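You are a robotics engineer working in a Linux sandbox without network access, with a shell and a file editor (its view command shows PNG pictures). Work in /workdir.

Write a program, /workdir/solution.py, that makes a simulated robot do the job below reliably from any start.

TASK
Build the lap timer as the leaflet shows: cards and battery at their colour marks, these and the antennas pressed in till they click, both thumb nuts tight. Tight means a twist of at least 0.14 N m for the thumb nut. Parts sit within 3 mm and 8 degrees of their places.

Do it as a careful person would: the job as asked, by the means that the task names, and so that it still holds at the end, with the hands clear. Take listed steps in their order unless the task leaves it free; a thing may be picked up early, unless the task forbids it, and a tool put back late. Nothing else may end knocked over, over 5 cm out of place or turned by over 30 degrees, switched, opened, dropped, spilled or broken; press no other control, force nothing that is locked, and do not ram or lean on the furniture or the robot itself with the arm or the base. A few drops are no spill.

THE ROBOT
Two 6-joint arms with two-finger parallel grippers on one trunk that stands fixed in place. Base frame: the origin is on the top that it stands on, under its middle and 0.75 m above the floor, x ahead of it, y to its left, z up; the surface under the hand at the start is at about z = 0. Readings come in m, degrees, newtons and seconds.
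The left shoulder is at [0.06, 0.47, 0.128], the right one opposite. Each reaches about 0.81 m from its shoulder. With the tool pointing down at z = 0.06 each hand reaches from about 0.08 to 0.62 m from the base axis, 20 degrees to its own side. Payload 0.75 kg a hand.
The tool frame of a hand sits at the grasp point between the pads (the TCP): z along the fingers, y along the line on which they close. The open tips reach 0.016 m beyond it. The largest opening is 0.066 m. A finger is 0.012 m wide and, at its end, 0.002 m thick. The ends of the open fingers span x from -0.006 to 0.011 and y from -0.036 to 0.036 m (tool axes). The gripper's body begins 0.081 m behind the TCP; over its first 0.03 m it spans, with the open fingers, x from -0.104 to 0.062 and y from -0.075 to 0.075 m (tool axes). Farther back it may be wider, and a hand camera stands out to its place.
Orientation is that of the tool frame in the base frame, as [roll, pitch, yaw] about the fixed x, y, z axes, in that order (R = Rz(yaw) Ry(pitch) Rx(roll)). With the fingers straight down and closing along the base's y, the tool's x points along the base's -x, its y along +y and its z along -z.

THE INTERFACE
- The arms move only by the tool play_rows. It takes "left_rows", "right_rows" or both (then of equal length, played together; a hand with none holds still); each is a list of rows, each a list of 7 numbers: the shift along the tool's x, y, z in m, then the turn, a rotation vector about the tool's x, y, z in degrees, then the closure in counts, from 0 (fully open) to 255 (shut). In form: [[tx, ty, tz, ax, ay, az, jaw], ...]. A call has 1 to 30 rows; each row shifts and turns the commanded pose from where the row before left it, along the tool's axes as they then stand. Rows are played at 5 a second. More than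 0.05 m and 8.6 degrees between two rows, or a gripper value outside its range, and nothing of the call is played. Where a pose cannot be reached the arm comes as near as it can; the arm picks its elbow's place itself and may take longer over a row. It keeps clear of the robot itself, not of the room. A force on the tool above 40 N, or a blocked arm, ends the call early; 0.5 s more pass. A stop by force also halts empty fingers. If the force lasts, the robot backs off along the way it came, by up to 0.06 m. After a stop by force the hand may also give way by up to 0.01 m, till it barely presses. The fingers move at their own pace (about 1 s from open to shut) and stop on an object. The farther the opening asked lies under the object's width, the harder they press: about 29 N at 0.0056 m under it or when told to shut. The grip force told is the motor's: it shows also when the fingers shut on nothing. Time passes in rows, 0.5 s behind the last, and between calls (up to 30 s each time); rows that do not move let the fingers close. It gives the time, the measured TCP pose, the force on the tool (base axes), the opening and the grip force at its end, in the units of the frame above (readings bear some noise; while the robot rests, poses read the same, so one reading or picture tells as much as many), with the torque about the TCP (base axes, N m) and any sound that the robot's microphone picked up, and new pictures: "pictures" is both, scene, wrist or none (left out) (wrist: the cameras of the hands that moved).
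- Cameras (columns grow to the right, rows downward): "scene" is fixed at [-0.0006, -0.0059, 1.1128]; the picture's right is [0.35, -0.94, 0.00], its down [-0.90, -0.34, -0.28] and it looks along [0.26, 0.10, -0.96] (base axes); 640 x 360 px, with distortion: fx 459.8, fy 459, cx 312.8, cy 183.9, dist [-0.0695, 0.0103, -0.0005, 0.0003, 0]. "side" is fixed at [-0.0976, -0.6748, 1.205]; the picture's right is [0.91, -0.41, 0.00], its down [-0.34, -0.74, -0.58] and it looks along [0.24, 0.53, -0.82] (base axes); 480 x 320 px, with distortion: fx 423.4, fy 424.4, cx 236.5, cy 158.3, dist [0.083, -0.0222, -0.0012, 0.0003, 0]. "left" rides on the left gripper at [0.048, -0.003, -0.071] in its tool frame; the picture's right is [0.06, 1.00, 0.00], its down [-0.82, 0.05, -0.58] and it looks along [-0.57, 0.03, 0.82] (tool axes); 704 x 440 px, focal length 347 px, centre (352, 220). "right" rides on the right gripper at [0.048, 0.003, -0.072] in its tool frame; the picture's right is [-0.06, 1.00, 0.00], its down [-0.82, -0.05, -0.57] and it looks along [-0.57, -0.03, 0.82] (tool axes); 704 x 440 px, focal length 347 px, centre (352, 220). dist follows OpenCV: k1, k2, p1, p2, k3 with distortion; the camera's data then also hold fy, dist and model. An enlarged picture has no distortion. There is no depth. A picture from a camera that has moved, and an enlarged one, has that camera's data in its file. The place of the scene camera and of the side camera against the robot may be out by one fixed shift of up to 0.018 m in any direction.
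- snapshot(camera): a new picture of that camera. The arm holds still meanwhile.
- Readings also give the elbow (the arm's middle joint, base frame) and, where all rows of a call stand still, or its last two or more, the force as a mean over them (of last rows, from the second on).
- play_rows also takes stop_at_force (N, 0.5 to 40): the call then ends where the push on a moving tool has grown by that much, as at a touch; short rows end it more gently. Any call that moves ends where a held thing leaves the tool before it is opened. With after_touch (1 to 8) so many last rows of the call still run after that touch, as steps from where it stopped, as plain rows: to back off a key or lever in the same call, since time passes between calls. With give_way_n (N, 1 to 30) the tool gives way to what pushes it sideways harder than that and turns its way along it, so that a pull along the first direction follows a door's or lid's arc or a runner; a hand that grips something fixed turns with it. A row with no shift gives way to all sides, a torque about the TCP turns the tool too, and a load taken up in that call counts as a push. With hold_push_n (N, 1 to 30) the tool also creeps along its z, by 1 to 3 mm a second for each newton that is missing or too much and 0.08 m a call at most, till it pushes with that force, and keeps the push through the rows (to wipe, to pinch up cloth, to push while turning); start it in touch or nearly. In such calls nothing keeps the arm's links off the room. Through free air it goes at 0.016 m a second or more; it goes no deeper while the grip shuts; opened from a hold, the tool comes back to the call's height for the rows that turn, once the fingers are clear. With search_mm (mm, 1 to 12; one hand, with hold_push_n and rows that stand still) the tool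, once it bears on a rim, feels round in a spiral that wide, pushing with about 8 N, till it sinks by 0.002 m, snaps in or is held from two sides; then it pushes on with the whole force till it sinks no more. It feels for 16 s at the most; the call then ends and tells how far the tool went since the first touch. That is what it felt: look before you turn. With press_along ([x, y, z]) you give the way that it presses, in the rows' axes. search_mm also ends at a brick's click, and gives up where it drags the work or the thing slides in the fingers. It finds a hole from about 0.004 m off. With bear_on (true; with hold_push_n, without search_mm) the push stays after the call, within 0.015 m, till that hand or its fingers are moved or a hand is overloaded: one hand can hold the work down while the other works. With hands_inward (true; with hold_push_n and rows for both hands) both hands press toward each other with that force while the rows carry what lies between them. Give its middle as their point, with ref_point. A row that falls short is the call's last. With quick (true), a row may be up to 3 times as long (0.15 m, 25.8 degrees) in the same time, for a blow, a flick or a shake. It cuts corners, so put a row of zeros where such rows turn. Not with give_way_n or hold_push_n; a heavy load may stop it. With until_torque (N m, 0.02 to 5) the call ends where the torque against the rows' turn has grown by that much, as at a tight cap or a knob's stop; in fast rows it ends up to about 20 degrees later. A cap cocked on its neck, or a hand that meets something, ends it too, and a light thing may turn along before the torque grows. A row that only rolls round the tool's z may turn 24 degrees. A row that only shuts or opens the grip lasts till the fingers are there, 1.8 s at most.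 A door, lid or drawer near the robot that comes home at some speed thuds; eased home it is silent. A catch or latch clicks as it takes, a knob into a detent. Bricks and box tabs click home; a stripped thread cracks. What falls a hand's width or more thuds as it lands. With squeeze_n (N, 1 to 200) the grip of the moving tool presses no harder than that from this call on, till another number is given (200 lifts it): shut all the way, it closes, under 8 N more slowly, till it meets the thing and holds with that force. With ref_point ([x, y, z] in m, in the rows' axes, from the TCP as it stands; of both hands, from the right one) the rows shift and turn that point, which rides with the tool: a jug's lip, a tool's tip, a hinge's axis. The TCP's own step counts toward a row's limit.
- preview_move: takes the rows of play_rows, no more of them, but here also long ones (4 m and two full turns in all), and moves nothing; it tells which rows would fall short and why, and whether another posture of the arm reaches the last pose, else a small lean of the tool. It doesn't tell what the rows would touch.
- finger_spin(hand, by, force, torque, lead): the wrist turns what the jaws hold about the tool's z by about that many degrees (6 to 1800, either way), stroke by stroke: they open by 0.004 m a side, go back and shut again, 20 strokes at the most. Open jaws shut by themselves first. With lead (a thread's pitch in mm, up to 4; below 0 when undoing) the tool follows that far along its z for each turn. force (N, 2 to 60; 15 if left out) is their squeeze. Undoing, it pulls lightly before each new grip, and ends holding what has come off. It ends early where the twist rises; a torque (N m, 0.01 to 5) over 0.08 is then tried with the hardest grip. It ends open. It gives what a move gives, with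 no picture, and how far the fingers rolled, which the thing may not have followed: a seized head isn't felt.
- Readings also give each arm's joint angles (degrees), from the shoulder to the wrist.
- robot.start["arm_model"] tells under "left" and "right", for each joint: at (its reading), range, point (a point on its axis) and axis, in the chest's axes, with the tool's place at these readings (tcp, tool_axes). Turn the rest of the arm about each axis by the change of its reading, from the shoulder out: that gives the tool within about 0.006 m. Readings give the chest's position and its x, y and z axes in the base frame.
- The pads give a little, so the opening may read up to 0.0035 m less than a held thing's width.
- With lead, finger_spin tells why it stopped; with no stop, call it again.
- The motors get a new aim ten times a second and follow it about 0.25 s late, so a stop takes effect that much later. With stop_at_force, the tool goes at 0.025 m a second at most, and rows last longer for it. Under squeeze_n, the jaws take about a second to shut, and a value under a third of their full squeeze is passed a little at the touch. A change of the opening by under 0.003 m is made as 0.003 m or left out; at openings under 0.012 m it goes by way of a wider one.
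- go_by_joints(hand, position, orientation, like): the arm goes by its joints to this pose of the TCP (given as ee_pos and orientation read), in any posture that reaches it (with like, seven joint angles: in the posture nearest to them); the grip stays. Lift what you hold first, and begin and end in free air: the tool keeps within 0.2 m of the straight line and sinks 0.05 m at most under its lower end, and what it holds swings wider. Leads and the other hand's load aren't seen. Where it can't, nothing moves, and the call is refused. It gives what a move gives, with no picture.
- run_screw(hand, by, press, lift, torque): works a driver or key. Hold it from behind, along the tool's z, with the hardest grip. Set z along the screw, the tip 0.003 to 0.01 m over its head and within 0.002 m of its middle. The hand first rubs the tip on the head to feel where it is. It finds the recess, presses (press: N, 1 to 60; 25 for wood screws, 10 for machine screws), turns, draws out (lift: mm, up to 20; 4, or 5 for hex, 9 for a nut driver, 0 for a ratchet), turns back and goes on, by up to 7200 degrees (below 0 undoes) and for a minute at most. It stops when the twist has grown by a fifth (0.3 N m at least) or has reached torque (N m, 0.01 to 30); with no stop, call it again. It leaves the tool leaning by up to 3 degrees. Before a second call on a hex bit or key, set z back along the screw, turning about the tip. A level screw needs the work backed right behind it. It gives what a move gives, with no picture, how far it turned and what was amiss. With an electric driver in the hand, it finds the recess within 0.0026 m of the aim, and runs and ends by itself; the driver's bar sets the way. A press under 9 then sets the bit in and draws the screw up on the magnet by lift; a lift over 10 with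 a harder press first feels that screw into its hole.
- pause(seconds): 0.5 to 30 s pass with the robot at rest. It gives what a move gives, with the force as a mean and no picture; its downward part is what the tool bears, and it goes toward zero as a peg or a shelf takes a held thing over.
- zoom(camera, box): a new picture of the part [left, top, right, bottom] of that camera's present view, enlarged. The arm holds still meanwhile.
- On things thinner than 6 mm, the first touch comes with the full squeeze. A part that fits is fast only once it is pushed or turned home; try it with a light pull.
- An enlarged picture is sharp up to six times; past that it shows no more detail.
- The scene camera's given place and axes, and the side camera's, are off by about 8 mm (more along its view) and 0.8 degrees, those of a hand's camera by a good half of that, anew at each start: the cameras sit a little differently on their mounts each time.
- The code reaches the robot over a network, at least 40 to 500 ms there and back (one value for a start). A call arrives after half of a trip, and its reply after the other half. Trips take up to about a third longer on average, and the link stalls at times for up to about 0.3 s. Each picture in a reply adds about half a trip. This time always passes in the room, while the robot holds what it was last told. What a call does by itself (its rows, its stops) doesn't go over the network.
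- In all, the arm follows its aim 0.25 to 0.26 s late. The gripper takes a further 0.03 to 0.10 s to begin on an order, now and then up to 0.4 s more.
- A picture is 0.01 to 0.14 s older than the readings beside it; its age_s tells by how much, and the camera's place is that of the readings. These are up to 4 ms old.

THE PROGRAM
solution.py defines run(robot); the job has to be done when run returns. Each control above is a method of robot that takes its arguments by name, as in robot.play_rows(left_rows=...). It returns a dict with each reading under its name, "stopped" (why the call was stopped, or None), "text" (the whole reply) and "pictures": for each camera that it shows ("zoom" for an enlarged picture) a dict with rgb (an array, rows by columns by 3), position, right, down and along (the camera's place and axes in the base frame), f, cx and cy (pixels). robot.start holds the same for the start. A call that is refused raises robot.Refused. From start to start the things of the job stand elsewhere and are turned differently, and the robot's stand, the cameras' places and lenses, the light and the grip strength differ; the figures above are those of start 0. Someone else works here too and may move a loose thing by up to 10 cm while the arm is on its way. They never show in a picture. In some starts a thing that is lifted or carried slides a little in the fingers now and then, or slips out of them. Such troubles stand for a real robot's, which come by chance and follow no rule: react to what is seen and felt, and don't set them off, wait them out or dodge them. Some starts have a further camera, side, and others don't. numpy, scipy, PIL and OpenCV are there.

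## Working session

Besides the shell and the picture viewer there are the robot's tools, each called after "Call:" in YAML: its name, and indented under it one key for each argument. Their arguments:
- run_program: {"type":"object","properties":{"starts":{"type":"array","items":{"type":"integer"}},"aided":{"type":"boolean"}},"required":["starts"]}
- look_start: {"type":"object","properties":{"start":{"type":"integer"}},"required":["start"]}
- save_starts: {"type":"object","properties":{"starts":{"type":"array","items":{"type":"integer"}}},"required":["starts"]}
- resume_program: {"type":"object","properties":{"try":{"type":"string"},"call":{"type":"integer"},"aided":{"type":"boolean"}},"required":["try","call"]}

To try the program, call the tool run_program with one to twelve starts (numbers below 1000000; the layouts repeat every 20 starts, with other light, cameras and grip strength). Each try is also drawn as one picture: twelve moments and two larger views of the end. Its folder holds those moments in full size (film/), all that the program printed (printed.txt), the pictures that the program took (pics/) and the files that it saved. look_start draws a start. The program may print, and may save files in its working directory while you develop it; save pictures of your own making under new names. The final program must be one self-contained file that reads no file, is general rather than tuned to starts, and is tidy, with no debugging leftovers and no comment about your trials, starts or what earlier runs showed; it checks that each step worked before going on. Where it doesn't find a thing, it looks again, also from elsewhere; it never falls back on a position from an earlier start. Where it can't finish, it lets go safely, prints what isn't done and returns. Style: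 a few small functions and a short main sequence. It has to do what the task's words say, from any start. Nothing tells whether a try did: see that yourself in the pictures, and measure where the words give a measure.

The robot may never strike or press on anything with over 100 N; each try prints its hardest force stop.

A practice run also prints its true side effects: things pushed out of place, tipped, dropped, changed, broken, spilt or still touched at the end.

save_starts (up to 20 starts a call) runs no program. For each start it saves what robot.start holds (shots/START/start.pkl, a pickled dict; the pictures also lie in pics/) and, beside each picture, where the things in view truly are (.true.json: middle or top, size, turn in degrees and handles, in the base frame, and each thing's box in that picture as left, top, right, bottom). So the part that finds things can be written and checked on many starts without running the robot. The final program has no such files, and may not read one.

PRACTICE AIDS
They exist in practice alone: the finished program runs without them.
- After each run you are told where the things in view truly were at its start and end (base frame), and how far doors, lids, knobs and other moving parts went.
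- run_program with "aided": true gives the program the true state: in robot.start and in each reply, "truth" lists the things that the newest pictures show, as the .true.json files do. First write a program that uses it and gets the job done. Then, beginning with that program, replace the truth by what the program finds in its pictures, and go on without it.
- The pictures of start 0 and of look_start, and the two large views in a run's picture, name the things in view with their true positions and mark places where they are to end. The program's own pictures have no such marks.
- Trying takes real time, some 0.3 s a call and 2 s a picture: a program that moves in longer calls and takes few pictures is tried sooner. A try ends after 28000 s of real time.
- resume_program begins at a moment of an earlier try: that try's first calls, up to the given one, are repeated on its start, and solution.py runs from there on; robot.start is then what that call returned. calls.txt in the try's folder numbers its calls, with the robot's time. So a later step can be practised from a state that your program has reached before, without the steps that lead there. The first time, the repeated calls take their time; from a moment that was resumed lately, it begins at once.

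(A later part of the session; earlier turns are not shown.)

View /workdir/v/a.png

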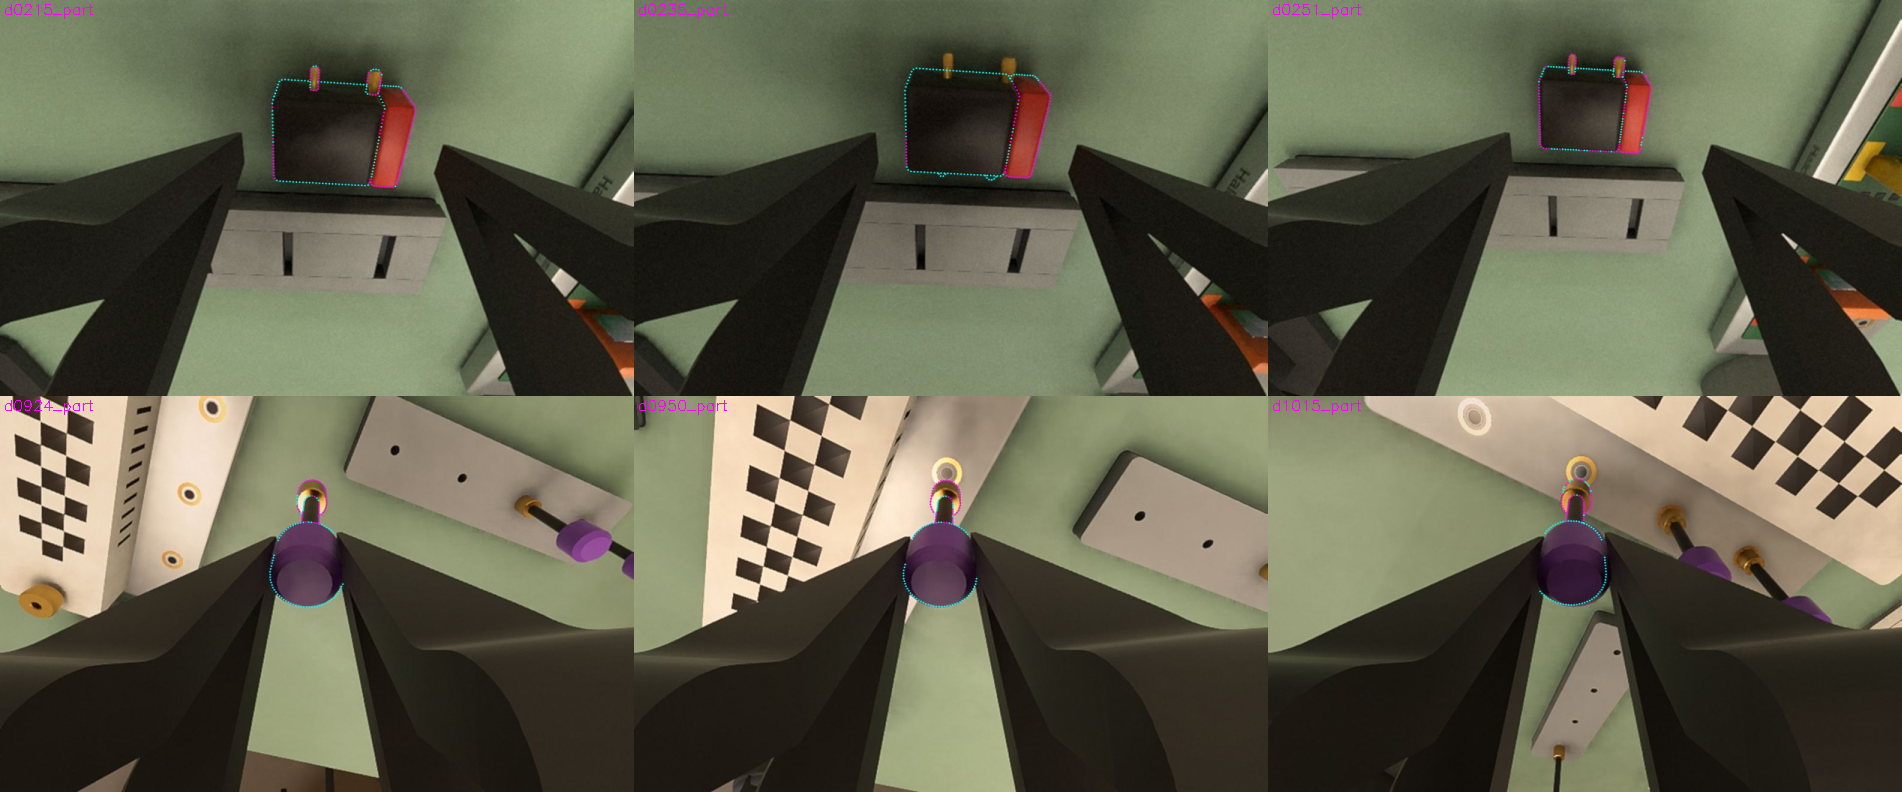

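```bash
cd /workdir; ls; ls keep; cmp solution.py keep/solution_039.py && echo same; diff -r src keep/src_039; wc -l src/*.py
```

```text
__pycache__
build.py
core.py
dbg.py
dev.py
devrun.py
ed.py
keep
lg.py
offline.py
old
ov.py
pics
rd.py
rg.py
rp.py
runs
shots
solution.py
src
start0
sv.py
t1.py
t10.py
t11.py
t12.py
t13.py
t13.sh
t14.py
t15.py
t16.py
t17.py
t18.py
t19.py
t2.py
t20.py
t21.py
t22.py
t23.py
t24.py
t25.py
t26.py
t27.py
t28.py
t29.py
t3.py
t30.py
t31.py
t32.py
t33.py
t34.py
t4.py
t5.py
t6.py
t7.py
t8.py
t9.py
te.py
tile.py
tn.py
tp.py
tq.py
ts.py
v
x29.py
x30.py
x33.py
x34.py
x35.py
x36.py
xcell.py
xlib.py
core_028.py
core_031.py
core_032.py
core_034.py
solution_037.py
solution_039.py
src_037
src_039
same
diff -r src/4_parts.py keep/src_039/4_parts.py
16,17d15
< PINS = np.array([(0, y, z) for y in (-9.5, 9.5) for z in (-2, -3.5, -5, -6.5)]) * MM
< UPSIDE_DOWN = shift(z=30 * MM) @ turn("y", np.pi)
diff -r src/7_cell.py keep/src_039/7_cell.py
17,19c17,18
<         self.base_found, self.base_home, self.base_slid = False, None, False
<         self.holders, self.decoys, self.vain_searches = {}, [], 0
<         self.work, self.grip = None, None
---
>         self.base_found, self.base_home, self.holders, self.work, self.grip = False, None, {}, None, None
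>         self.decoys, self.vain_searches = [], 0
diff -r src/9_actions.py keep/src_039/9_actions.py
22,29d21
< def pins_show(view, T):
<     """Whether there is brass at both pins of a battery in this pose; its body alone looks alike upside down."""
<     brass = cv2.dilate(likeness(cv2.GaussianBlur(view.image, (0, 0), 0.8), "brass", False), np.ones((5, 5)))
<     like = cv2.remap(brass, np.float32(view.pixels(T, PINS))[None], None, cv2.INTER_LINEAR)[0]
<     hidden = np.any([body.hides(inv(T)[:3, 3], PINS, 0.5 * MM) for body in BATTERY[:2]], 0)
<     return (like * ~hidden).reshape(2, -1).max(1).min() > 0.75
< 
< 
37,38c29,30
<     planned, view = cell.belief.part(), cell.look(arm)
<     cell.see_work(arm, view)
---
>     planned = cell.belief.part()
>     cell.see_work(arm, cell.look(arm))
41,42d32
<     seen = inv(arm.camera()) @ cell.belief.part()
<     upside_down = cell.work.shape is BATTERY and pins_show(view, seen @ UPSIDE_DOWN) and not pins_show(view, seen)
57,58d46
<     if upside_down:
<         cell.belief.after = cell.belief.after @ UPSIDE_DOWN
257,275d244
< def can_slide(cell, step):
<     plate = carry(step @ cell.belief.base(), box_balls(*extent(BASE[:1])))
<     return Room(cell, None, with_base=False).gaps(plate)[1:].min() > 5 * MM
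< 
< 
< def slide_base(cell, step):
<     """Drags the base by its cover."""
<     work, cover = cell.work, cell.cover
<     cell.work, cover.pose = cover, cell.place_of(cover)
<     arm, grip, pose = Planner(cell, cover).first_hold()
<     grasp(cell, arm, grip, pose)
<     cell.belief.drop()
<     cell.work = work
<     arm.drag(step @ arm.pose())
<     cell.belief.of("base")[:2] += step[:2, 3]
<     let_go(cell, arm, way_out(arm.pose()))
<     survey(cell)
< 
< 
277c246
<     """Slides the base to a little way from its first place, so that a hand gets room to turn the nut."""
---
>     """Slides the base by its cover to a little way from its first place, so that a hand gets room to turn the nut."""
279,282c248,254
<         turning = turning_post(cell, step @ cell.place_of(cell.work))[0] if can_slide(cell, step) else np.inf
<         return turning + norm((step - homeward)[:3, 3]) / (10 * MM)
< 
<     homeward = shift(*(cell.base_home - cell.belief.base())[:3, 3])
---
>         if others.gaps(carry(step @ base, plate))[1:].min() < 5 * MM:
>             return np.inf
>         return turning_post(cell, step @ base @ nut.seat)[0] + norm((step - homeward)[:3, 3]) / (10 * MM)
> 
>     nut, cover, base = cell.work, cell.cover, cell.belief.base()
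>     others, plate = Room(cell, None, with_base=False), box_balls(*extent(BASE[:1]))
>     homeward = shift(*(cell.base_home - base)[:3, 3])
285,295c257,267
<         cell.base_slid = True
<         slide_base(cell, step)
<     if not turning_post(cell, cell.place_of(cell.work))[1]:
<         raise Failed(f"no hand has room to turn the {cell.work.name}")
< 
< 
< def slide_back(cell):
<     """Slides the base most of the way back; it moves in jerks and so tends to go further than it is pulled."""
<     step, cell.base_slid = shift(*0.7 * (cell.base_home - cell.belief.base())[:3, 3]), False
<     if can_slide(cell, step):
<         slide_base(cell, step)
---
>         cell.work, cover.pose = cover, base @ cover.seat
>         arm, grip, pose = Planner(cell, cover).first_hold()
>         grasp(cell, arm, grip, pose)
>         cell.belief.drop()
>         cell.work = nut
>         arm.drag(step @ arm.pose())
>         cell.belief.of("base")[:2] += step[:2, 3]
>         let_go(cell, arm, way_out(arm.pose()))
>         survey(cell)
>     if not turning_post(cell, cell.place_of(nut))[1]:
>         raise Failed(f"no hand has room to turn the {nut.name}")
diff -r src/A_main.py keep/src_039/A_main.py
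8,9d7
<     if cell.base_slid and part.shape is ANTENNA:
<         return slide_back(cell)
  108 src/1_geometry.py
  118 src/2_shapes.py
  201 src/3_vision.py
  126 src/4_parts.py
  253 src/5_robot.py
  196 src/6_planning.py
  128 src/7_cell.py
  157 src/8_finding.py
  342 src/9_actions.py
   88 src/A_main.py
 1717 total
```

```bash
cd /workdir; cat src/3_vision.py src/7_cell.py
```

```text
# ---------------------------------------------------------------- vision

HUES = {"red": (3, 12), "orange": (24, 11), "yellow": (52, 12), "blue": (220, 22), "purple": (278, 25),
        "brass": (39, 14), "tan": (37, 12), "green": (125, 40)}


def likeness(rgb, colour, lenient=True):
    """How well each pixel fits a named colour, from 0 to 1. Leniently, brass may glare and black have a cast."""
    hsv = cv2.cvtColor(np.ascontiguousarray(rgb, np.float32), cv2.COLOR_RGB2HSV)
    hue, saturation, value = np.moveaxis(hsv, -1, 0)
    if colour == "dark":
        return ramp(value, 0.55, 0.4) * ramp(saturation * value - 0.05 * lenient, 0.11, 0.05)
    if colour == "table":
        return ramp(abs(hue - 118), 60, 48) * ramp(saturation, 0.04, 0.1)
    middle, width = HUES[colour]
    off = abs((hue - middle + 180) % 360 - 180)
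    like = ramp(off, width + 6, width - 2) * ramp(saturation, 0.22, 0.38) * ramp(value, 0.15, 0.3)
    if lenient and colour == "brass":
        return np.maximum(like, ramp(value, 0.78, 0.86) * np.maximum(ramp(hue, 84, 74), ramp(saturation, 0.14, 0.09)))
    return like


class View:
    """One picture. Poses of things are given in the camera's axes."""

    def __init__(self, picture):
        self.image = picture["rgb"].astype(np.float32) / 255
        self.focal, self.centre = picture["f"], np.array([picture["cx"], picture["cy"]]) - 0.5
        axes = np.array([picture["right"], picture["down"], picture["along"]]).T
        self.told_pose = frame(Rotation.from_matrix(axes).as_matrix(), picture["position"])
        self.blockers, self.maps = [], {}

    def pixels(self, T, points):
        seen = apply(T, points)
        return seen[..., :2] / np.maximum(seen[..., 2:], 1e-3) * self.focal + self.centre

    def screen(self, things):
        """Takes note of the poses and shapes of what may hide things."""
        self.blockers = [(inv(T), body, self.pixels(T, body.corners)) for T, shape in things for body in shape
                         if isinstance(body, Solid)]

    def hidden(self, points):
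        uv, hidden = self.pixels(np.eye(4), points), np.zeros(len(points), bool)
        for back, body, corners in self.blockers:
            near = ((uv > corners.min(0) - 4) & (uv < corners.max(0) + 4)).all(1)
            if near.any():
                hidden[near] |= body.hides(back[:3, 3], apply(back, points[near]), 0.7 * MM)
        return hidden

    def colour_maps(self, colour):
        """The likeness to a colour across the picture; for brass both with and without its glare."""
        if colour not in self.maps:
            soft = cv2.GaussianBlur(self.image, (0, 0), 0.8)
            self.maps[colour] = [cv2.GaussianBlur(likeness(soft, colour, lenient), (0, 0), 2)
                                 for lenient in {True, colour != "brass"}]
        return self.maps[colour]

    def spots(self, colour, angle):
        """Rays to the middles of the spots of a colour, and their sizes as angles; angle is the size looked for."""
        found, past_hand = {}, np.ones(self.image.shape[:2], np.float32)
        for back, _, corners in self.blockers:
            if norm(back[:3, 3]) < 0.13:
                cv2.fillConvexPoly(past_hand, cv2.convexHull(np.int32(corners)), 0)
        past_hand = cv2.erode(past_hand, np.ones((17, 17)))
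        for like, level in itertools.product(self.colour_maps(colour), (0.15, 0.32, 0.6)):
            blurred = cv2.GaussianBlur(like * past_hand, (0, 0), angle * self.focal / 11)
            _, _, stats, middles = cv2.connectedComponentsWithStats(np.uint8(blurred > level))
            for middle, size in zip(middles[1:], np.sqrt(stats[1:, cv2.CC_STAT_AREA]) / self.focal):
                found.setdefault(tuple(middle // 4), []).append((np.r_[(middle - self.centre) / self.focal, 1], size))
        return [min(alike, key=lambda spot: abs(spot[1] - angle)) for alike in found.values()]

    def border(self, part, T):
        """Points on a part's border as seen from here, and the outward way at each in the picture."""
        if isinstance(part, Solid):
            uv = self.pixels(T, part.corners)
            ring = cv2.convexHull(uv.astype(np.float32), returnPoints=False)[:, 0]
            ring = np.r_[ring, ring[0]]
            steps = np.diff(uv[ring], axis=0)
            way = np.r_[0, np.cumsum(norm(steps, axis=1))]
            at = np.linspace(1e-6, way[-1], int(np.clip(way[-1] / 3, 12, 120)), endpoint=False)
            points = np.stack([np.interp(at, way, c) for c in part.corners[ring].T], 1)
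            along, outward = steps[np.searchsorted(way, at) - 1], self.pixels(T, points) - uv.mean(0)
        else:
            visible = unit(inv(T)[:3, 3] - part.points) @ part.facing > 0.3
            points, way_out = part.points[visible], part.outward[visible] * 1e-4
            uv = self.pixels(T, points)
            along = self.pixels(T, points + np.cross(part.facing, way_out)) - uv
            outward = self.pixels(T, points + way_out) - uv
        across = unit(along[:, ::-1] * [1, -1])
        return points, across * np.sign((across * outward).sum(1))[:, None]

    def samples(self, shape, T):
        """The border points of a shape that are in plain view, their outward ways and their colours."""
        parts = [k for k, part in enumerate(shape) if part.colour]
        borders = [self.border(shape[k], T) for k in parts]
        points, across = (np.vstack(a) for a in zip(*borders))
        owner = np.repeat(parts, [len(b[0]) for b in borders])
        uv, eye = self.pixels(T, points), inv(T)[:3, 3]
        free = (uv > 3).all(1) & (uv < np.array(self.image.shape[1::-1]) - 4).all(1) & (apply(T, points)[:, 2] > 0.02)
        for k, part in enumerate(shape):
            if isinstance(part, Solid):
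                free &= (owner == k) | ~part.hides(eye, points, -0.2 * MM)
        free &= ~self.hidden(apply(T, points))
        return points[free], across[free], np.array([part.colour or "" for part in shape])[owner[free]]

    def edges(self, uv, across, colours, reach):
        """For each point, how far out the picture's edge of that colour lies, and how sure that is."""
        t = np.arange(-reach - 4, reach + 4.01, 0.5)
        line, sideways = uv[:, None] + t[:, None] * across[:, None], (across[:, ::-1] * [1, -1])[:, None]
        profile = sum(cv2.remap(self.image, (line + s * sideways).astype(np.float32), None, cv2.INTER_LINEAR,
                                borderMode=cv2.BORDER_REPLICATE) for s in (-1, 0, 1)) / 3
        slope, light_slope = (norm(gaussian_filter1d(p, 1.4, axis=1, order=1), axis=2) for p in (profile, profile**2.6))
        score = (slope >= np.roll(slope, 1, 1)) & (slope > np.roll(slope, -1, 1)) & (abs(t) <= reach)
        score = score * slope / (slope + 0.03) * np.exp(-0.5 * (t / reach) ** 2)
        for colour in set(colours) - {"any"}:
            inside, outside = (likeness(profile[colours == colour], colour, lenient) for lenient in (True, False))
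            outside = np.minimum(np.roll(outside, -4, 1), np.roll(outside, -7, 1))
            score[colours == colour] *= np.roll(inside, 4, 1) * (1 - 0.85 * outside)
        rows, best = np.arange(len(uv)), score.argmax(1)
        near = (best[:, None] + np.arange(-2, 3)).clip(1, len(t) - 2)
        peak = near[rows, light_slope[rows[:, None], near].argmax(1)]
        a, b, c = (light_slope[rows, peak + k] for k in (-1, 0, 1))
        fine = (0.25 * (a - c) / np.minimum(a - 2 * b + c, -1e-9)).clip(-0.4, 0.4)
        return t[peak] + fine, ramp(score[rows, best], 0.1, 0.4)

    def match(self, shape, T, span, step):
        """How well the colours fit a pose at each of some moves across the picture, the most they could, the moves."""
        moves = np.array(list(itertools.product(np.arange(-span, span + 1.0, step), repeat=2)))
        points, across, colours = self.samples(shape, T)
        uv, score = self.pixels(T, points), np.zeros(len(moves))
        for colour in set(colours) - {"any"}:
            sides = [np.float32(moves[:, None] + (uv + side * across)[colours == colour]) for side in (-3, 3)]
            steps = [np.subtract(*(cv2.remap(like, side, None, cv2.INTER_LINEAR) for side in sides)).sum(1)
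                     for like in self.colour_maps(colour)]
            score += np.max(steps, 0)
        return score, (colours != "any").sum(), moves

    def merit(self, shape, T, span=4):
        """About the share of a shape's borders that the colours bear out, within span pixels of a pose."""
        score, most, _ = self.match(shape, T, span, 4)
        return score.max() / (most + 30)

    def mottle(self, T, points):
        """How much the picture's brightness varies among some points."""
        return cv2.remap(self.image, np.float32(self.pixels(T, points))[None], None, cv2.INTER_LINEAR).mean(2).std()

    def slide(self, shape, T, span):
        """Moves a pose across the picture, by up to span pixels, to where the colours fit best."""
        score, _, moves = self.match(shape, T, span, 3)
        move = moves[((1 + score) * (1 - 0.2 * (moves**2).sum(1) / span**2)).argmax()]
        return shift(*move * T[2, 3] / self.focal) @ T

    def fit(self, shape, guess, doubt, start=None, reaches=(12, 8, 5, 3, 2, 2)):
        """Lays a shape's borders on the picture's edges; doubt is the covariance of the guess."""
        T, prior = guess if start is None else start, inv(doubt)
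        for reach in reaches:
            points, across, colours = self.samples(shape, T)
            if len(points) < 8:
                return Fit(T, doubt, 0, 8)
            uv = self.pixels(T, points)
            offset, sure = self.edges(uv, across, colours, reach)
            goal = uv + offset[:, None] * across
            for scale in np.array([1, 0.5, 0.25, 0.25]) * reach:
                miss, seen = ((goal - self.pixels(T, points)) * across).sum(1), apply(T, points)
                pull = self.focal / seen[:, 2:] * np.c_[across, -(across * seen[:, :2]).sum(1) / seen[:, 2]] @ T[:3, :3]
                J = np.c_[pull, np.cross(points, pull)]
                weight = sure / (1 + (miss / max(scale, 0.7)) ** 2) ** 2 / max(1.5, scale) ** 2
                H = J.T @ (weight[:, None] * J) + prior
                T = T @ from_vec(np.linalg.solve(H, J.T @ (weight * miss) - prior @ to_vec(inv(guess) @ T)))
        hits = int(((sure > 0.3) & (abs(miss) < 1.3)).sum())
        return Fit(T, inv(H), hits, len(points))

    def noise(self, shape, T):
        """Covariance of a fit's steady errors: blurred edges make a small thing's distance and turn unsure."""
        low, high = extent(shape)
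        sizes, distance = np.sort(high - low), norm(T[:3, 3])
        blur = 1.5 * distance / self.focal
        ray = np.r_[T[:3, 3] @ T[:3, :3], 0, 0, 0] * blur / sizes[1]
        return spread(0.3 * blur / MM, blur / sizes[2] / DEG) + np.outer(ray, ray)

    def best_fit(self, shape, guess, doubt):
        """A fit that searches as widely as the guess is doubtful, and along the cover past like squares."""
        span = 3 * np.sqrt(np.trace(doubt[:3, :3])) * self.focal / norm(guess[:3, 3])
        fits = [self.fit(shape, guess, doubt, reaches=(8, 5, 3, 2, 2))]
        if span > 12:
            fits += [self.fit(shape, guess, doubt, self.slide(shape, shift(z=depth * MM) @ guess, min(span, 90)),
                              (20, 12, 8, 5, 3, 2, 2)) for depth in (-12, 0, 12)]
        best = max(fits, key=lambda fit: fit.hits)
        repeats = best.pose @ CHEQUER_REPEATS if shape is COVER else []
        fits = [best] + [self.fit(shape, T, doubt, reaches=(3, 2, 2)) for T in repeats]
        return max(fits, key=lambda fit: 2 * fit.hits - fit.count + 25 * (fit is best))


class Fit:
    """A fitted pose, its covariance, and how many of how many border points met an edge."""

    def __init__(self, pose, doubt, hits, count):
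        self.pose, self.doubt, self.hits, self.count, self.share = pose, doubt, hits, count, hits / count

    def good(self, least):
        return self.hits > 6 + least * self.count
# ---------------------------------------------------------------- the workplace

BASE_CREEP = np.diag([MM, MM, 0.5 * DEG]) ** 2
NEARER = np.diag([0.2, 0.2, 0.2, 1])


class Cell:
    """The robot, the parts and all that is known of them."""

    def __init__(self, robot):
        self.robot, self.belief, self.heard = robot, Belief(), ""
        self.scene_size = robot.start["pictures"]["scene"]["rgb"].shape[:2]
        self.arms = [Arm(self, "left"), Arm(self, "right")]
        self.leaflet = Thing("leaflet", LEAFLET, [resting(0, "x", 61)], 1, ("tan", 20, -114, 129, 0))
        self.cover = cover()
        self.parts = [*map(card, CARD_SLOTS), battery(), self.cover, *map(nut, range(2)), *map(antenna, range(4))]
        self.base_found, self.base_home, self.base_slid = False, None, False
        self.holders, self.decoys, self.vain_searches = {}, [], 0
        self.work, self.grip = None, None

    def call(self, control, **arguments):
        try:
            reply = getattr(self.robot, control)(**arguments)
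        except self.robot.Refused as refusal:
            raise Failed(str(refusal))
        if "left_ee_pos" in reply:
            for arm in self.arms:
                arm.read(reply)
        self.heard += reply.get("heard", "")
        return reply

    def other(self, arm):
        return self.arms[arm is self.arms[0]]

    def place_of(self, part):
        if part is self.work and self.belief.carrier:
            return self.belief.part()
        return self.belief.base() @ part.seat if part.placed and self.base_found else part.pose

    def present_grip(self):
        """The grip as it is now, after any sliding in the fingers."""
        return Grip(inv(self.belief.held()), self.grip.width, self.grip.cost)

    def missing(self):
        return [part for part in self.parts if not part.placed and self.place_of(part) is None]

    def note_holders(self):
        """Boxes that take in the holders, from the cards and antennas that stand in them."""
        for part in self.parts:
            if part.holder and part.pose is not None and np.allclose(part.pose[2, 2:], [1, HOLDER_TOP * MM]):
                x, y = part.holder
                self.holders[part] = part.pose, (-x, -y, -HOLDER_TOP), (x, y, 0)

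    def known(self, without):
        places = ((part, self.place_of(part)) for part in (self.leaflet, *self.parts) if part is not without)
        return [(part, pose) for part, pose in places if pose is not None]

    def platforms(self):
        """The boxes, in mm, on which a thing may come to lie."""
        base = self.belief.base()
        return [*self.holders.values(), (base, (-128, -56, 0), (128, 56, PLATE_TOP))] + self.cover.placed * [
            (base @ self.cover.seat, self.cover.low / MM, self.cover.high / MM)]

    def floor_under(self, eye, way):
        """The height of the surface that bears a small thing seen that way."""
        floors = [0]
        for T, low, high in self.platforms():
            top = T[2, 3] + high[2] * MM
            x, y, _ = apply(inv(T), eye + way * (top + 6 * MM - eye[2]) / way[2]) / MM
            floors.append(top * (low[0] < x < high[0] and low[1] < y < high[1]))
        return max(floors)

    def travel(self, arm, goal):
        if not np.isfinite(goal).all():
            raise Failed("a pose is out of reach")
        for stop in route(self, arm, goal):
            for q in np.linspace(arm.q, stop, 2 + int(abs((stop - arm.q) * [1, 1, 1, 1, 1, 0.4]).max()))[1:]:
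                arm.move(q)

    def park(self, arm):
        if abs(arm.q - PARKED)[:5].max() > 5 * DEG:
            self.travel(arm, PARKED)

    def look(self, arm):
        return View(arm.play([[0] * 6], pictures="wrist")["pictures"][arm.name])

    def screen(self, view, camera, without, marks=()):
        """Tells a view what may hide things from it, and before which marks of the base no border can be told."""
        things = [(arm.pose() @ shift(y=side * arm.opening / 2), FINGERS[side])
                  for arm in self.arms for side in (1, -1)]
        things += [(pose, part.shape) for part, pose in self.known(without)]
        masks = [block(*(np.transpose(extent([mark])) / MM + [-1, 1])) for mark in marks]
        view.screen([(inv(camera) @ pose, shape) for pose, shape in things]
                    + [(NEARER @ inv(camera) @ self.belief.base(), masks)])

    def showing(self, arm, q):
        """How many border points of the base the hand's camera would have in view in a posture."""
        present, arm.q = arm.q, q
        self.screen(arm.lens, arm.camera(), None)
        points, _, _ = arm.lens.samples(BASE, inv(arm.camera()) @ self.belief.base())
        arm.q = present
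        return len(points)

    def see_base(self, arm, view):
        """Updates the base's place, by its own marks and by the cover once that is on; tells whether it was seen."""
        def before_camera(seat=np.eye(4)):
            return lambda: inv(arm.camera()) @ self.belief.base() @ seat

        self.belief.loosen("base", BASE_CREEP)
        seen = False
        if self.cover.placed:
            self.screen(view, arm.camera(), self.cover)
            seen = self.belief.learn(view, COVER, before_camera(self.cover.seat), "base", 36 * BASE_CREEP,
                                     spread(0.7, 0.3))
        self.screen(view, arm.camera(), None)
        return self.belief.learn(view, BASE, before_camera(), "base", (9 if seen else 36) * BASE_CREEP) or seen

    def see_work(self, arm, view):
        """Updates the place of the part in work, be it in a hand or lying about."""
        belief, part, jump, least = self.belief, self.work, spread([8, 8, 3], [4, 4, 10]), 0.47
        if belief.carrier:
            belief.loosen("part", belief.sliding())
            jump, least = 25 * belief.sliding() + spread(0, [0, 9, 0]), 0.35
        self.screen(view, arm.camera(), part, [mark for mark in MARKS if mark.colour == part.colour])
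        play = spread(0, 1.7 * MM / norm(part.high - part.low) / DEG)
        if not belief.learn(view, part.shape, lambda: inv(arm.camera()) @ belief.part(), "part", jump, play, least):
            self.decoys.append((part.colour, belief.part()))
            raise Failed(f"the {part.name} is not where it was")
```

```bash
cd /workdir; cat src/9_actions.py src/A_main.py; cat build.py; grep -n "def learn" -A32 src/5_robot.py
```

```text
# ---------------------------------------------------------------- actions

SEARCH = np.array([(0, 0), (0, 0), (0, 1), (0, -1), (1, 0), (-1, 0), (1, 1), (-1, -1), (1, -1), (-1, 1)]) * 1.8 * MM
SIDESTEPS = np.array([shift(r * np.cos(a), r * np.sin(a), z) for r in (0.035, 0.06, 0.09) for z in (0, 0.04)
                      for a in np.arange(12) * np.pi / 6])
SLIDES = np.array([shift(r * np.cos(a), r * np.sin(a)) for r in (0.027, 0.031, 0.035)
                   for a in np.arange(24) * np.pi / 12])
NUT_OPENING, NUT_GRIP_HEIGHT = 30 * MM, 18.5 * MM
SNUG, TIGHT, HARDEST_TWIST = 0.08, (0.145, 0.145, 0.14, 0.13), 0.25


def way_out(T):
    """Up and back from a tool pose, in the plane of the pads."""
    way = UP - T[:3, 2]
    return unit(way - T[:3, 1] * (way @ T[:3, 1]))


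def holds(arm, grip):
    return -4 * MM < arm.opening - grip.width < 1.5 * MM


def pins_show(view, T):
    """Whether there is brass at both pins of a battery in this pose; its body alone looks alike upside down."""
    brass = cv2.dilate(likeness(cv2.GaussianBlur(view.image, (0, 0), 0.8), "brass", False), np.ones((5, 5)))
    like = cv2.remap(brass, np.float32(view.pixels(T, PINS))[None], None, cv2.INTER_LINEAR)[0]
    hidden = np.any([body.hides(inv(T)[:3, 3], PINS, 0.5 * MM) for body in BATTERY[:2]], 0)
    return (like * ~hidden).reshape(2, -1).max(1).min() > 0.75


def close_in(cell, arm, grip, way):
    """Brings the open hand round the part in work, looking as it goes, and shuts it."""
    def backed(distance):
        return arm.backed(arm.solve(cell.belief.part() @ grip.tool), distance, way)

    arm.grip(grip.opening)
    cell.travel(arm, backed(55 * MM))
    planned, view = cell.belief.part(), cell.look(arm)
    cell.see_work(arm, view)
    if norm((cell.belief.part() - planned)[:3, 3]) > 25 * MM:
        raise Failed(f"the {cell.work.name} has moved")
    seen = inv(arm.camera()) @ cell.belief.part()
    upside_down = cell.work.shape is BATTERY and pins_show(view, seen @ UPSIDE_DOWN) and not pins_show(view, seen)
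    approach = Approach(arm, backed(26 * MM) - backed(0))
    approach.settle(arm.pose(backed(26 * MM)), 2 * MM, 2)
    cell.see_work(arm, cell.look(arm))
    if approach.settle(cell.belief.part() @ grip.tool, 1.2 * MM, 3) > 3.5 * MM:
        grip.cost += 1
        raise Failed(f"the hand did not get round the {cell.work.name}")
    arm.relax()
    arm.grip(0)
    if not holds(arm, grip):
        arm.grip(grip.opening)
        arm.move(backed(30 * MM))
        raise Failed(f"the fingers missed the {cell.work.name}")
    cell.belief.hand_to(arm, grip)
    cell.grip = grip
    if upside_down:
        cell.belief.after = cell.belief.after @ UPSIDE_DOWN


def let_go(cell, arm, way):
    arm.relax()
    arm.grip(cell.grip.opening)
    arm.move(arm.backed(arm.q, 35 * MM, way))


def grasp(cell, arm, grip, pose):
    cell.grip = grip
    cell.park(cell.other(arm))
    cell.belief.follow(pose, spread([5, 5, 0.5], [0.7, 0.7, 5]))
    close_in(cell, arm, grip, way_out(pose @ grip.tool))
    cell.work.pose = None


def take(cell, arm, grip, pose):
    grasp(cell, arm, grip, pose)
    arm.move(arm.backed(arm.q, 20 * MM))
    arm.move(arm.backed(arm.q, 35 * MM))


def hand_over(cell, giver, grip, spin):
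    belief, taker, old = cell.belief, cell.other(giver), cell.grip
    cell.travel(giver, Planner(cell, cell.work).meeting(giver, belief.held(), spin @ grip.tool))
    giver.relax()
    cell.see_work(giver, cell.look(giver))
    belief.after = belief.after @ spin
    close_in(cell, taker, grip, -(belief.part() @ grip.tool)[:3, 2])
    taker.relax()
    giver.grip(old.opening)
    giver.move(giver.backed(giver.q, 60 * MM, -giver.pose()[:3, 2]))
    belief.loosen("part", spread([1.2, 0.1, 1.2], [0.2, 3, 0.2]))
    cell.park(giver)


def inspect(cell, arm):
    """Shows the held part to the other hand's camera, which sees from the side how it has turned in the fingers."""
    def merit(angle):
        turned = arm.pose() @ shift(*PAD) @ turn("y", angle) @ shift(*-PAD) @ belief.held()
        return view.merit(part.shape, inv(other.camera()) @ turned, 20)

    belief, part, other = cell.belief, cell.work, cell.other(arm)
    middle = apply(belief.held(), (part.low + part.high) / 2)
    tool = inv(belief.held()) @ shift(*middle) @ turn("x", 125 * DEG) @ shift(z=-75 * MM)
    cell.travel(arm, Planner(cell, part).meeting(arm, belief.held(), tool))
    other.grip(OPEN)
    cell.travel(other, other.solve(belief.part() @ tool))
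    view = cell.look(other)
    cell.screen(view, other.camera(), part)
    belief.of("part")[4] += max(np.arange(-96, 97, 8) * DEG, key=merit)
    belief.loosen("part", spread([3, 0, 3], [0, 6, 0]))
    cell.see_work(other, view)
    cell.park(other)


def release(cell, arm):
    """Lets go of the part where it stands, draws back, and returns the pose in which it is then seen."""
    cell.belief.drop()
    let_go(cell, arm, way_out(arm.pose()))
    cell.see_work(arm, cell.look(arm))
    return cell.belief.part()


def set_down(cell, arm, spot):
    cell.travel(arm, arm.backed(arm.solve(spot @ inv(cell.belief.held())), 25 * MM))
    cell.see_work(arm, cell.look(arm))
    arm.move(arm.solve(shift(z=-2 * MM) @ spot @ inv(cell.belief.held())))
    release(cell, arm)
    cell.work.pose = spot


def lay_down(cell, arm):
    """Puts the held part on an open place of the table: upright if that can be, else tilted as it is."""
    planner = Planner(cell, cell.work)
    for axes in (np.eye(3), cell.belief.part()[:3, :3]):
        spots = planner.free_spots(axes)
        clearance = planner.room.gaps(carry(spots, cell.work.balls))[1:].min(0)
        costs = planner.effort(arm, cell.present_grip(), spots) + 4 * ramp(clearance, 80 * MM, 0)
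        if np.isfinite(costs).any():
            return set_down(cell, arm, spots[costs.argmin()])
    raise Failed(f"there is no place to put the {cell.work.name} down")


def sidesteps(cell, arm, lookout):
    """Postures from which the base shows, those first that show much and are close to a lookout."""
    q = np.array([*arm.solve(SIDESTEPS @ arm.pose(lookout)), *base_views(cell, arm, 12)])
    q = q[in_range(q)]
    q = q[Room(cell, cell.work).gaps(load_balls(cell, arm, q)).min(0) > 12 * MM]
    shown = np.array([min(cell.showing(arm, p), 150) for p in q])
    steps = norm((arm.pose(q) - arm.pose(lookout))[:, :3, 3], axis=1)
    return [q[k] for k in np.argsort(-shown / (0.1 + steps)) if shown[k] >= 30]


def size_up(cell, arm, lookout):
    """Looks at the held part and the base from a posture; if too little of the base shows there, from close by."""
    def look_from(q):
        cell.travel(arm, q)
        view = cell.look(arm)
        cell.see_work(arm, view)
        return view

    if cell.showing(arm, lookout) > 40 and cell.see_base(arm, look_from(lookout)):
        return
    others = sidesteps(cell, arm, lookout)
    if not others:
        cell.grip.cost += 10
        raise Failed("there is no view of the base")
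    if not any(cell.see_base(arm, look_from(q)) for q in others[:3]):
        raise Failed("the base is not where it was")
    look_from(lookout)


def pressed_home(cell, approach, goal):
    """Presses ever harder till the part clicks, and once more to bed it; it stops if the part stays on the rim."""
    part, foot, places = cell.work, cell.belief.held()[:3, 3], []
    for force in range(8, 37, 4):
        approach.press(goal, foot, force)
        places.append(cell.belief.part()[:3, 3] - UP * part.seat[2, 3])
        height, moved = places[-1][2], places[-1] - places[0]
        if "snap" in cell.heard:
            approach.press(goal, foot, force + 4)
            return True
        if height < -6 * MM:
            raise Failed(f"the {part.name} sinks beside its place")
        if norm(moved[:2]) > 3 * MM:
            raise Failed(f"the {part.name} twists in the fingers")
        if force >= 20 and height > part.rim - 2.5 * MM and moved[2] > -1.5 * MM:
            cell.belief.touch(part.seat[2, 3] + part.rim)
            break
    return False


def lowered_on(cell, approach, goal):
    """Bears down lightly; if the part sinks past the tips of the studs, it is lowered all the way."""
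    arm, part = approach.arm, cell.work
    approach.press(goal, cell.belief.held()[:3, 3], 4)
    if cell.belief.part()[2, 3] > part.seat[2, 3] + part.rim - 1.8 * MM:
        cell.belief.touch(part.seat[2, 3] + part.rim)
        return False
    arm.move(arm.solve(shift(z=-part.rim) @ arm.pose()))
    return True


def feel_stud(cell, approach, goal):
    """Rests the nut's face on the stud's tip, to learn the height from which it has to sink."""
    part = cell.work
    approach.press(goal, cell.belief.held()[:3, 3], 4)
    if cell.belief.part()[2, 3] > part.seat[2, 3] + part.rim - 4 * MM:
        cell.belief.touch(part.seat[2, 3] + part.rim)
    return False


def insert(cell, arm, spin):
    """Lowers the held part on its place, feels for the way in, and presses it home."""
    belief, part = cell.belief, cell.work

    def tool(height, x=0, y=0):
        return belief.base() @ shift(x, y, height) @ part.seat @ spin @ inv(belief.held())

    cell.park(cell.other(arm))
    cell.heard = ""
    approach = Approach(arm, arm.backed(arm.solve(tool(part.rim)), part.hover + 2 * MM) - arm.solve(tool(part.rim)))
    probes = [(feel_stud, spin[:2, 1] * 5.5 * MM)] * part.slack
    for probe, (x, y) in probes + [(pressed_home if part.clicks else lowered_on, offset) for offset in SEARCH]:
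        size_up(cell, arm, arm.backed(arm.solve(tool(part.rim + part.hover)), 15 * MM))
        approach.settle(tool(part.rim + 5 * MM, x, y), 0.7 * MM, 3)
        approach.land(tool(part.rim - 2 * MM, x, y))
        if probe(cell, approach, tool(part.rim - 2 * MM, x, y)):
            break
        arm.relax()
        arm.move(arm.backed(arm.q, part.hover))
    else:
        cell.grip.cost += 10
        raise Failed(f"the {part.name} does not go in")
    if part.clicks:
        belief.drop()
        let_go(cell, arm, way_out(arm.pose()))
    else:
        miss = to_vec(inv(belief.base() @ part.seat @ spin) @ release(cell, arm))
        if norm(miss[:2]) > 4 * MM or miss[2] > 8 * MM:
            raise Failed(f"the {part.name} is not in its place")
    part.placed = True


def turning_post(cell, seat):
    """The cost, the arm and its rolls at the start and end of a stroke, for the arm with most room to turn a nut."""
    options, room, rolls = [(np.inf, None, 0, 0)], Room(cell, cell.work), np.arange(-160, 161, 5) * DEG
    for arm in cell.arms:
        q = np.tile(arm.solve(seat @ shift(z=30 * MM) @ DOWN), (len(rolls), 1))
        q[:, 5] = rolls * arm.mirror
        clear = np.isfinite(strain(q)) & (room.gaps(arm.balls(q, NUT_OPENING)).min(0) > 12 * MM)
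        for run in np.split(np.arange(len(rolls)), np.flatnonzero(np.diff(clear)) + 1):
            if clear[run[0]] and len(run) > 20:
                options.append((np.median(strain(q[run])) + 60 / len(run) + norm(q[0, 1]), arm, *q[run[[0, -1]], 5]))
    return min(options, key=lambda option: option[0])


def can_slide(cell, step):
    plate = carry(step @ cell.belief.base(), box_balls(*extent(BASE[:1])))
    return Room(cell, None, with_base=False).gaps(plate)[1:].min() > 5 * MM


def slide_base(cell, step):
    """Drags the base by its cover."""
    work, cover = cell.work, cell.cover
    cell.work, cover.pose = cover, cell.place_of(cover)
    arm, grip, pose = Planner(cell, cover).first_hold()
    grasp(cell, arm, grip, pose)
    cell.belief.drop()
    cell.work = work
    arm.drag(step @ arm.pose())
    cell.belief.of("base")[:2] += step[:2, 3]
    let_go(cell, arm, way_out(arm.pose()))
    survey(cell)


def make_room(cell):
    """Slides the base to a little way from its first place, so that a hand gets room to turn the nut."""
    def cost(step):
        turning = turning_post(cell, step @ cell.place_of(cell.work))[0] if can_slide(cell, step) else np.inf
        return turning + norm((step - homeward)[:3, 3]) / (10 * MM)

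    homeward = shift(*(cell.base_home - cell.belief.base())[:3, 3])
    step = min(SLIDES @ homeward, key=cost)
    if np.isfinite(cost(step)):
        cell.base_slid = True
        slide_base(cell, step)
    if not turning_post(cell, cell.place_of(cell.work))[1]:
        raise Failed(f"no hand has room to turn the {cell.work.name}")


def slide_back(cell):
    """Slides the base most of the way back; it moves in jerks and so tends to go further than it is pulled."""
    step, cell.base_slid = shift(*0.7 * (cell.base_home - cell.belief.base())[:3, 3]), False
    if can_slide(cell, step):
        slide_base(cell, step)


def stand_over(cell, arm, roll):
    """The posture with the wrist's axis on that of the nut in work and the finger tips just above the cover."""
    x, y, _ = cell.belief.part()[:3, 3]
    return np.r_[arm.solve(shift(x, y, cell.work.seat[2, 3] + NUT_GRIP_HEIGHT) @ DOWN)[:5], roll]


def stroke(cell, arm, roll, rows, limit, off_axis=0):
    """Comes down on the nut, grips and rolls the wrist, and rises again; tells whether the twist grew to the limit."""
    arm.move(arm.backed(stand_over(cell, arm, roll), 22 * MM))
    cell.belief.loosen("part", spread([1.5, 1.5, 0.7], 0.1))
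    cell.see_work(arm, cell.look(arm))
    q = stand_over(cell, arm, roll)
    if Approach(arm, arm.backed(q, 18 * MM) - q).settle(arm.pose(q) @ shift(-off_axis), 1.1 * MM, 3) > 6 * MM:
        raise Failed(f"the hand did not get round the {cell.work.name}")
    arm.relax()
    arm.grip(0)
    if not holds(arm, cell.work.grips[0]):
        raise Failed(f"the fingers missed the {cell.work.name}")
    stop = arm.play([[0, 0, 0, 0, 0, angle] for angle in rows], until_torque=limit)["stopped"]
    arm.relax()
    arm.grip(NUT_OPENING)
    arm.move(arm.backed(arm.q, 22 * MM))
    return "torque" in (stop or "")


def tighten(cell):
    """Runs the nut down till it is snug, twists it with the middle of the pads till it is tight, and adds a margin.

    A weak grip slips at about the twist that is asked for; the slow strokes then make the nut creep on past it."""
    _, arm, first, last = turning_post(cell, cell.place_of(cell.work))
    if not arm:
        return make_room(cell)
    cell.belief.follow(cell.place_of(cell.work) @ shift(z=3 * MM), spread([3, 3, 2], 0.5))
    cell.park(cell.other(arm))
    arm.grip(NUT_OPENING)
    cell.travel(arm, arm.backed(stand_over(cell, arm, first), 22 * MM))
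    twist = functools.partial(stroke, cell, arm, first)
    long, short, slow = [20] * round(abs(last - first) / DEG / 20 - 0.4), [4] * 10, [1.4] * 30
    for _ in range(11 * 18 // len(long)):
        if twist(long, SNUG) and any(twist(short, limit, PAD[0]) for limit in TIGHT):
            for _ in range(3):
                twist(slow, HARDEST_TWIST, PAD[0])
            cell.work.slack = False
            return
    raise Failed(f"the {cell.work.name} does not get tight")
# ---------------------------------------------------------------- the job

def advance(cell, part):
    """Takes the next step that brings a part nearer to its place."""
    carrier = cell.belief.carrier
    if part.placed:
        return tighten(cell)
    if cell.base_slid and part.shape is ANTENNA:
        return slide_back(cell)
    if not carrier:
        if part.pose is None:
            raise Failed(f"the {part.name} is not to be seen")
        return take(cell, *Planner(cell, part).first_hold())
    cost, action, arguments = Planner(cell, part).onward(carrier, cell.present_grip())
    if np.isinf(cost):
        lay_down(cell, carrier)
        raise Failed(f"the {part.name} has to be taken anew")
    action(cell, *arguments)


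def stand_back(cell):
    """Takes the strain off both arms, opens hands that carry nothing and draws them back."""
    belief = cell.belief
    if belief.carrier and not holds(belief.carrier, cell.grip):
        belief.drop()
    for arm in sorted(cell.arms, key=lambda arm: arm is belief.carrier):
        if abs(arm.q - PARKED)[:5].max() > 5 * DEG:
            arm.relax()
            if arm is not belief.carrier:
                arm.grip(arm.opening + 10 * MM)
            arm.move(arm.backed(arm.q, 40 * MM, UP if arm is belief.carrier else -arm.pose()[:3, 2]))


def fit(cell, part):
    """Brings one part to its place; after a mishap it looks at everything anew and goes on from there."""
    mishaps = 0
    while not part.done():
        cell.work = part
        try:
            if mishaps:
                stand_back(cell)
                survey(cell)
                if cell.belief.carrier and part.clicks:
                    inspect(cell, cell.belief.carrier)
            while not part.done():
                advance(cell, part)
        except Failed as trouble:
            print(f"{part.name}: {trouble}")
            if cell.grip:
                cell.grip.cost += mishaps
            mishaps += 1
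            if mishaps > 7:
                raise


def give_up(cell):
    stand_back(cell)
    if cell.belief.carrier:
        lay_down(cell, cell.belief.carrier)


def attempt(step, *arguments):
    try:
        step(*arguments)
    except Failed as trouble:
        print(trouble)
        return False
    return True


def build(cell):
    for arm in cell.arms:
        arm.move(tucked(arm.q))
        arm.move(PARKED)
    if not any(attempt(calibrate, cell) for _ in range(3)):
        raise Failed("the arms could not take their bearings")
    survey(cell)
    for part in cell.parts:
        fit(cell, part)


def run(robot):
    cell = Cell(robot)
    if not attempt(build, cell):
        attempt(give_up, cell)
        print("Not done:", ", ".join(part.name for part in cell.parts if not part.done()))
    for arm in cell.arms:
        attempt(cell.park, arm)
import glob,sys
def source(): return '\n\n'.join(open(f).read().strip('\n')+'\n' for f in sorted(glob.glob('/workdir/src/*.py')))
if __name__=='__main__':
    open('/workdir/core.py','w').write(source())
    if 'final' in sys.argv: open('/workdir/solution.py','w').write(source())
72:    def learn(self, view, shape, function, name=None, jump=None, play=0, least=0.35):
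73-        """Fits a shape whose pose before the camera the function predicts, and tells whether it was seen.
74-
75-        Where the picture speaks for it, the named part of the state may have jumped, with that covariance."""
76-        guess, J, doubt = self.predict(function)
77-        doubt = 1.001 * doubt + view.noise(shape, guess) + play
78-        fit = view.best_fit(shape, guess, doubt)
79-        step = to_vec(inv(guess) @ fit.pose)
80-        surprised = step @ np.linalg.solve(doubt, step) > 20
81-        if name and (surprised or fit.share < 0.75):
82-            wider = doubt + J[:, self.SLICES[name]] @ jump @ J[:, self.SLICES[name]].T
83-            other = view.best_fit(shape, guess, wider)
84-            if other.good(least) and other.hits > (0.95 if surprised else 1.25) * fit.hits:
85-                self.loosen(name, jump)
86-                fit, doubt = other, wider
87-        if fit.good(least):
88-            gain = self.doubt @ J.T @ inv(doubt)
89-            self.state = self.state + gain @ to_vec(inv(guess) @ fit.pose)
90-            self.doubt = self.doubt - gain @ (doubt - fit.doubt) @ gain.T
91-        return fit.good(least)
92-
93-    def touch(self, height):
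94-        """The part has been felt to bear at this height; what the cameras got wrong in depth is put right."""
95-        pose, J, _ = self.predict(self.part)
96-        row = pose[2, :3] @ J[:3]
97-        self.state = self.state + self.doubt @ row / (row @ self.doubt @ row + (0.5 * MM) ** 2) * (height - pose[2, 3])
98-
99-
100-# ---------------------------------------------------------------- arms
101-
102-FRICTION = np.array([0.3, 0.57, 0.53, 0.17, 0.2, 0.35]) * DEG
103-SAG = np.array([0, 2.1, 2.0, 3.0, 2.4, 0]) * DEG
104-STIFFNESS = np.array([80, 250, 235, 43, 68, 10.0])
```

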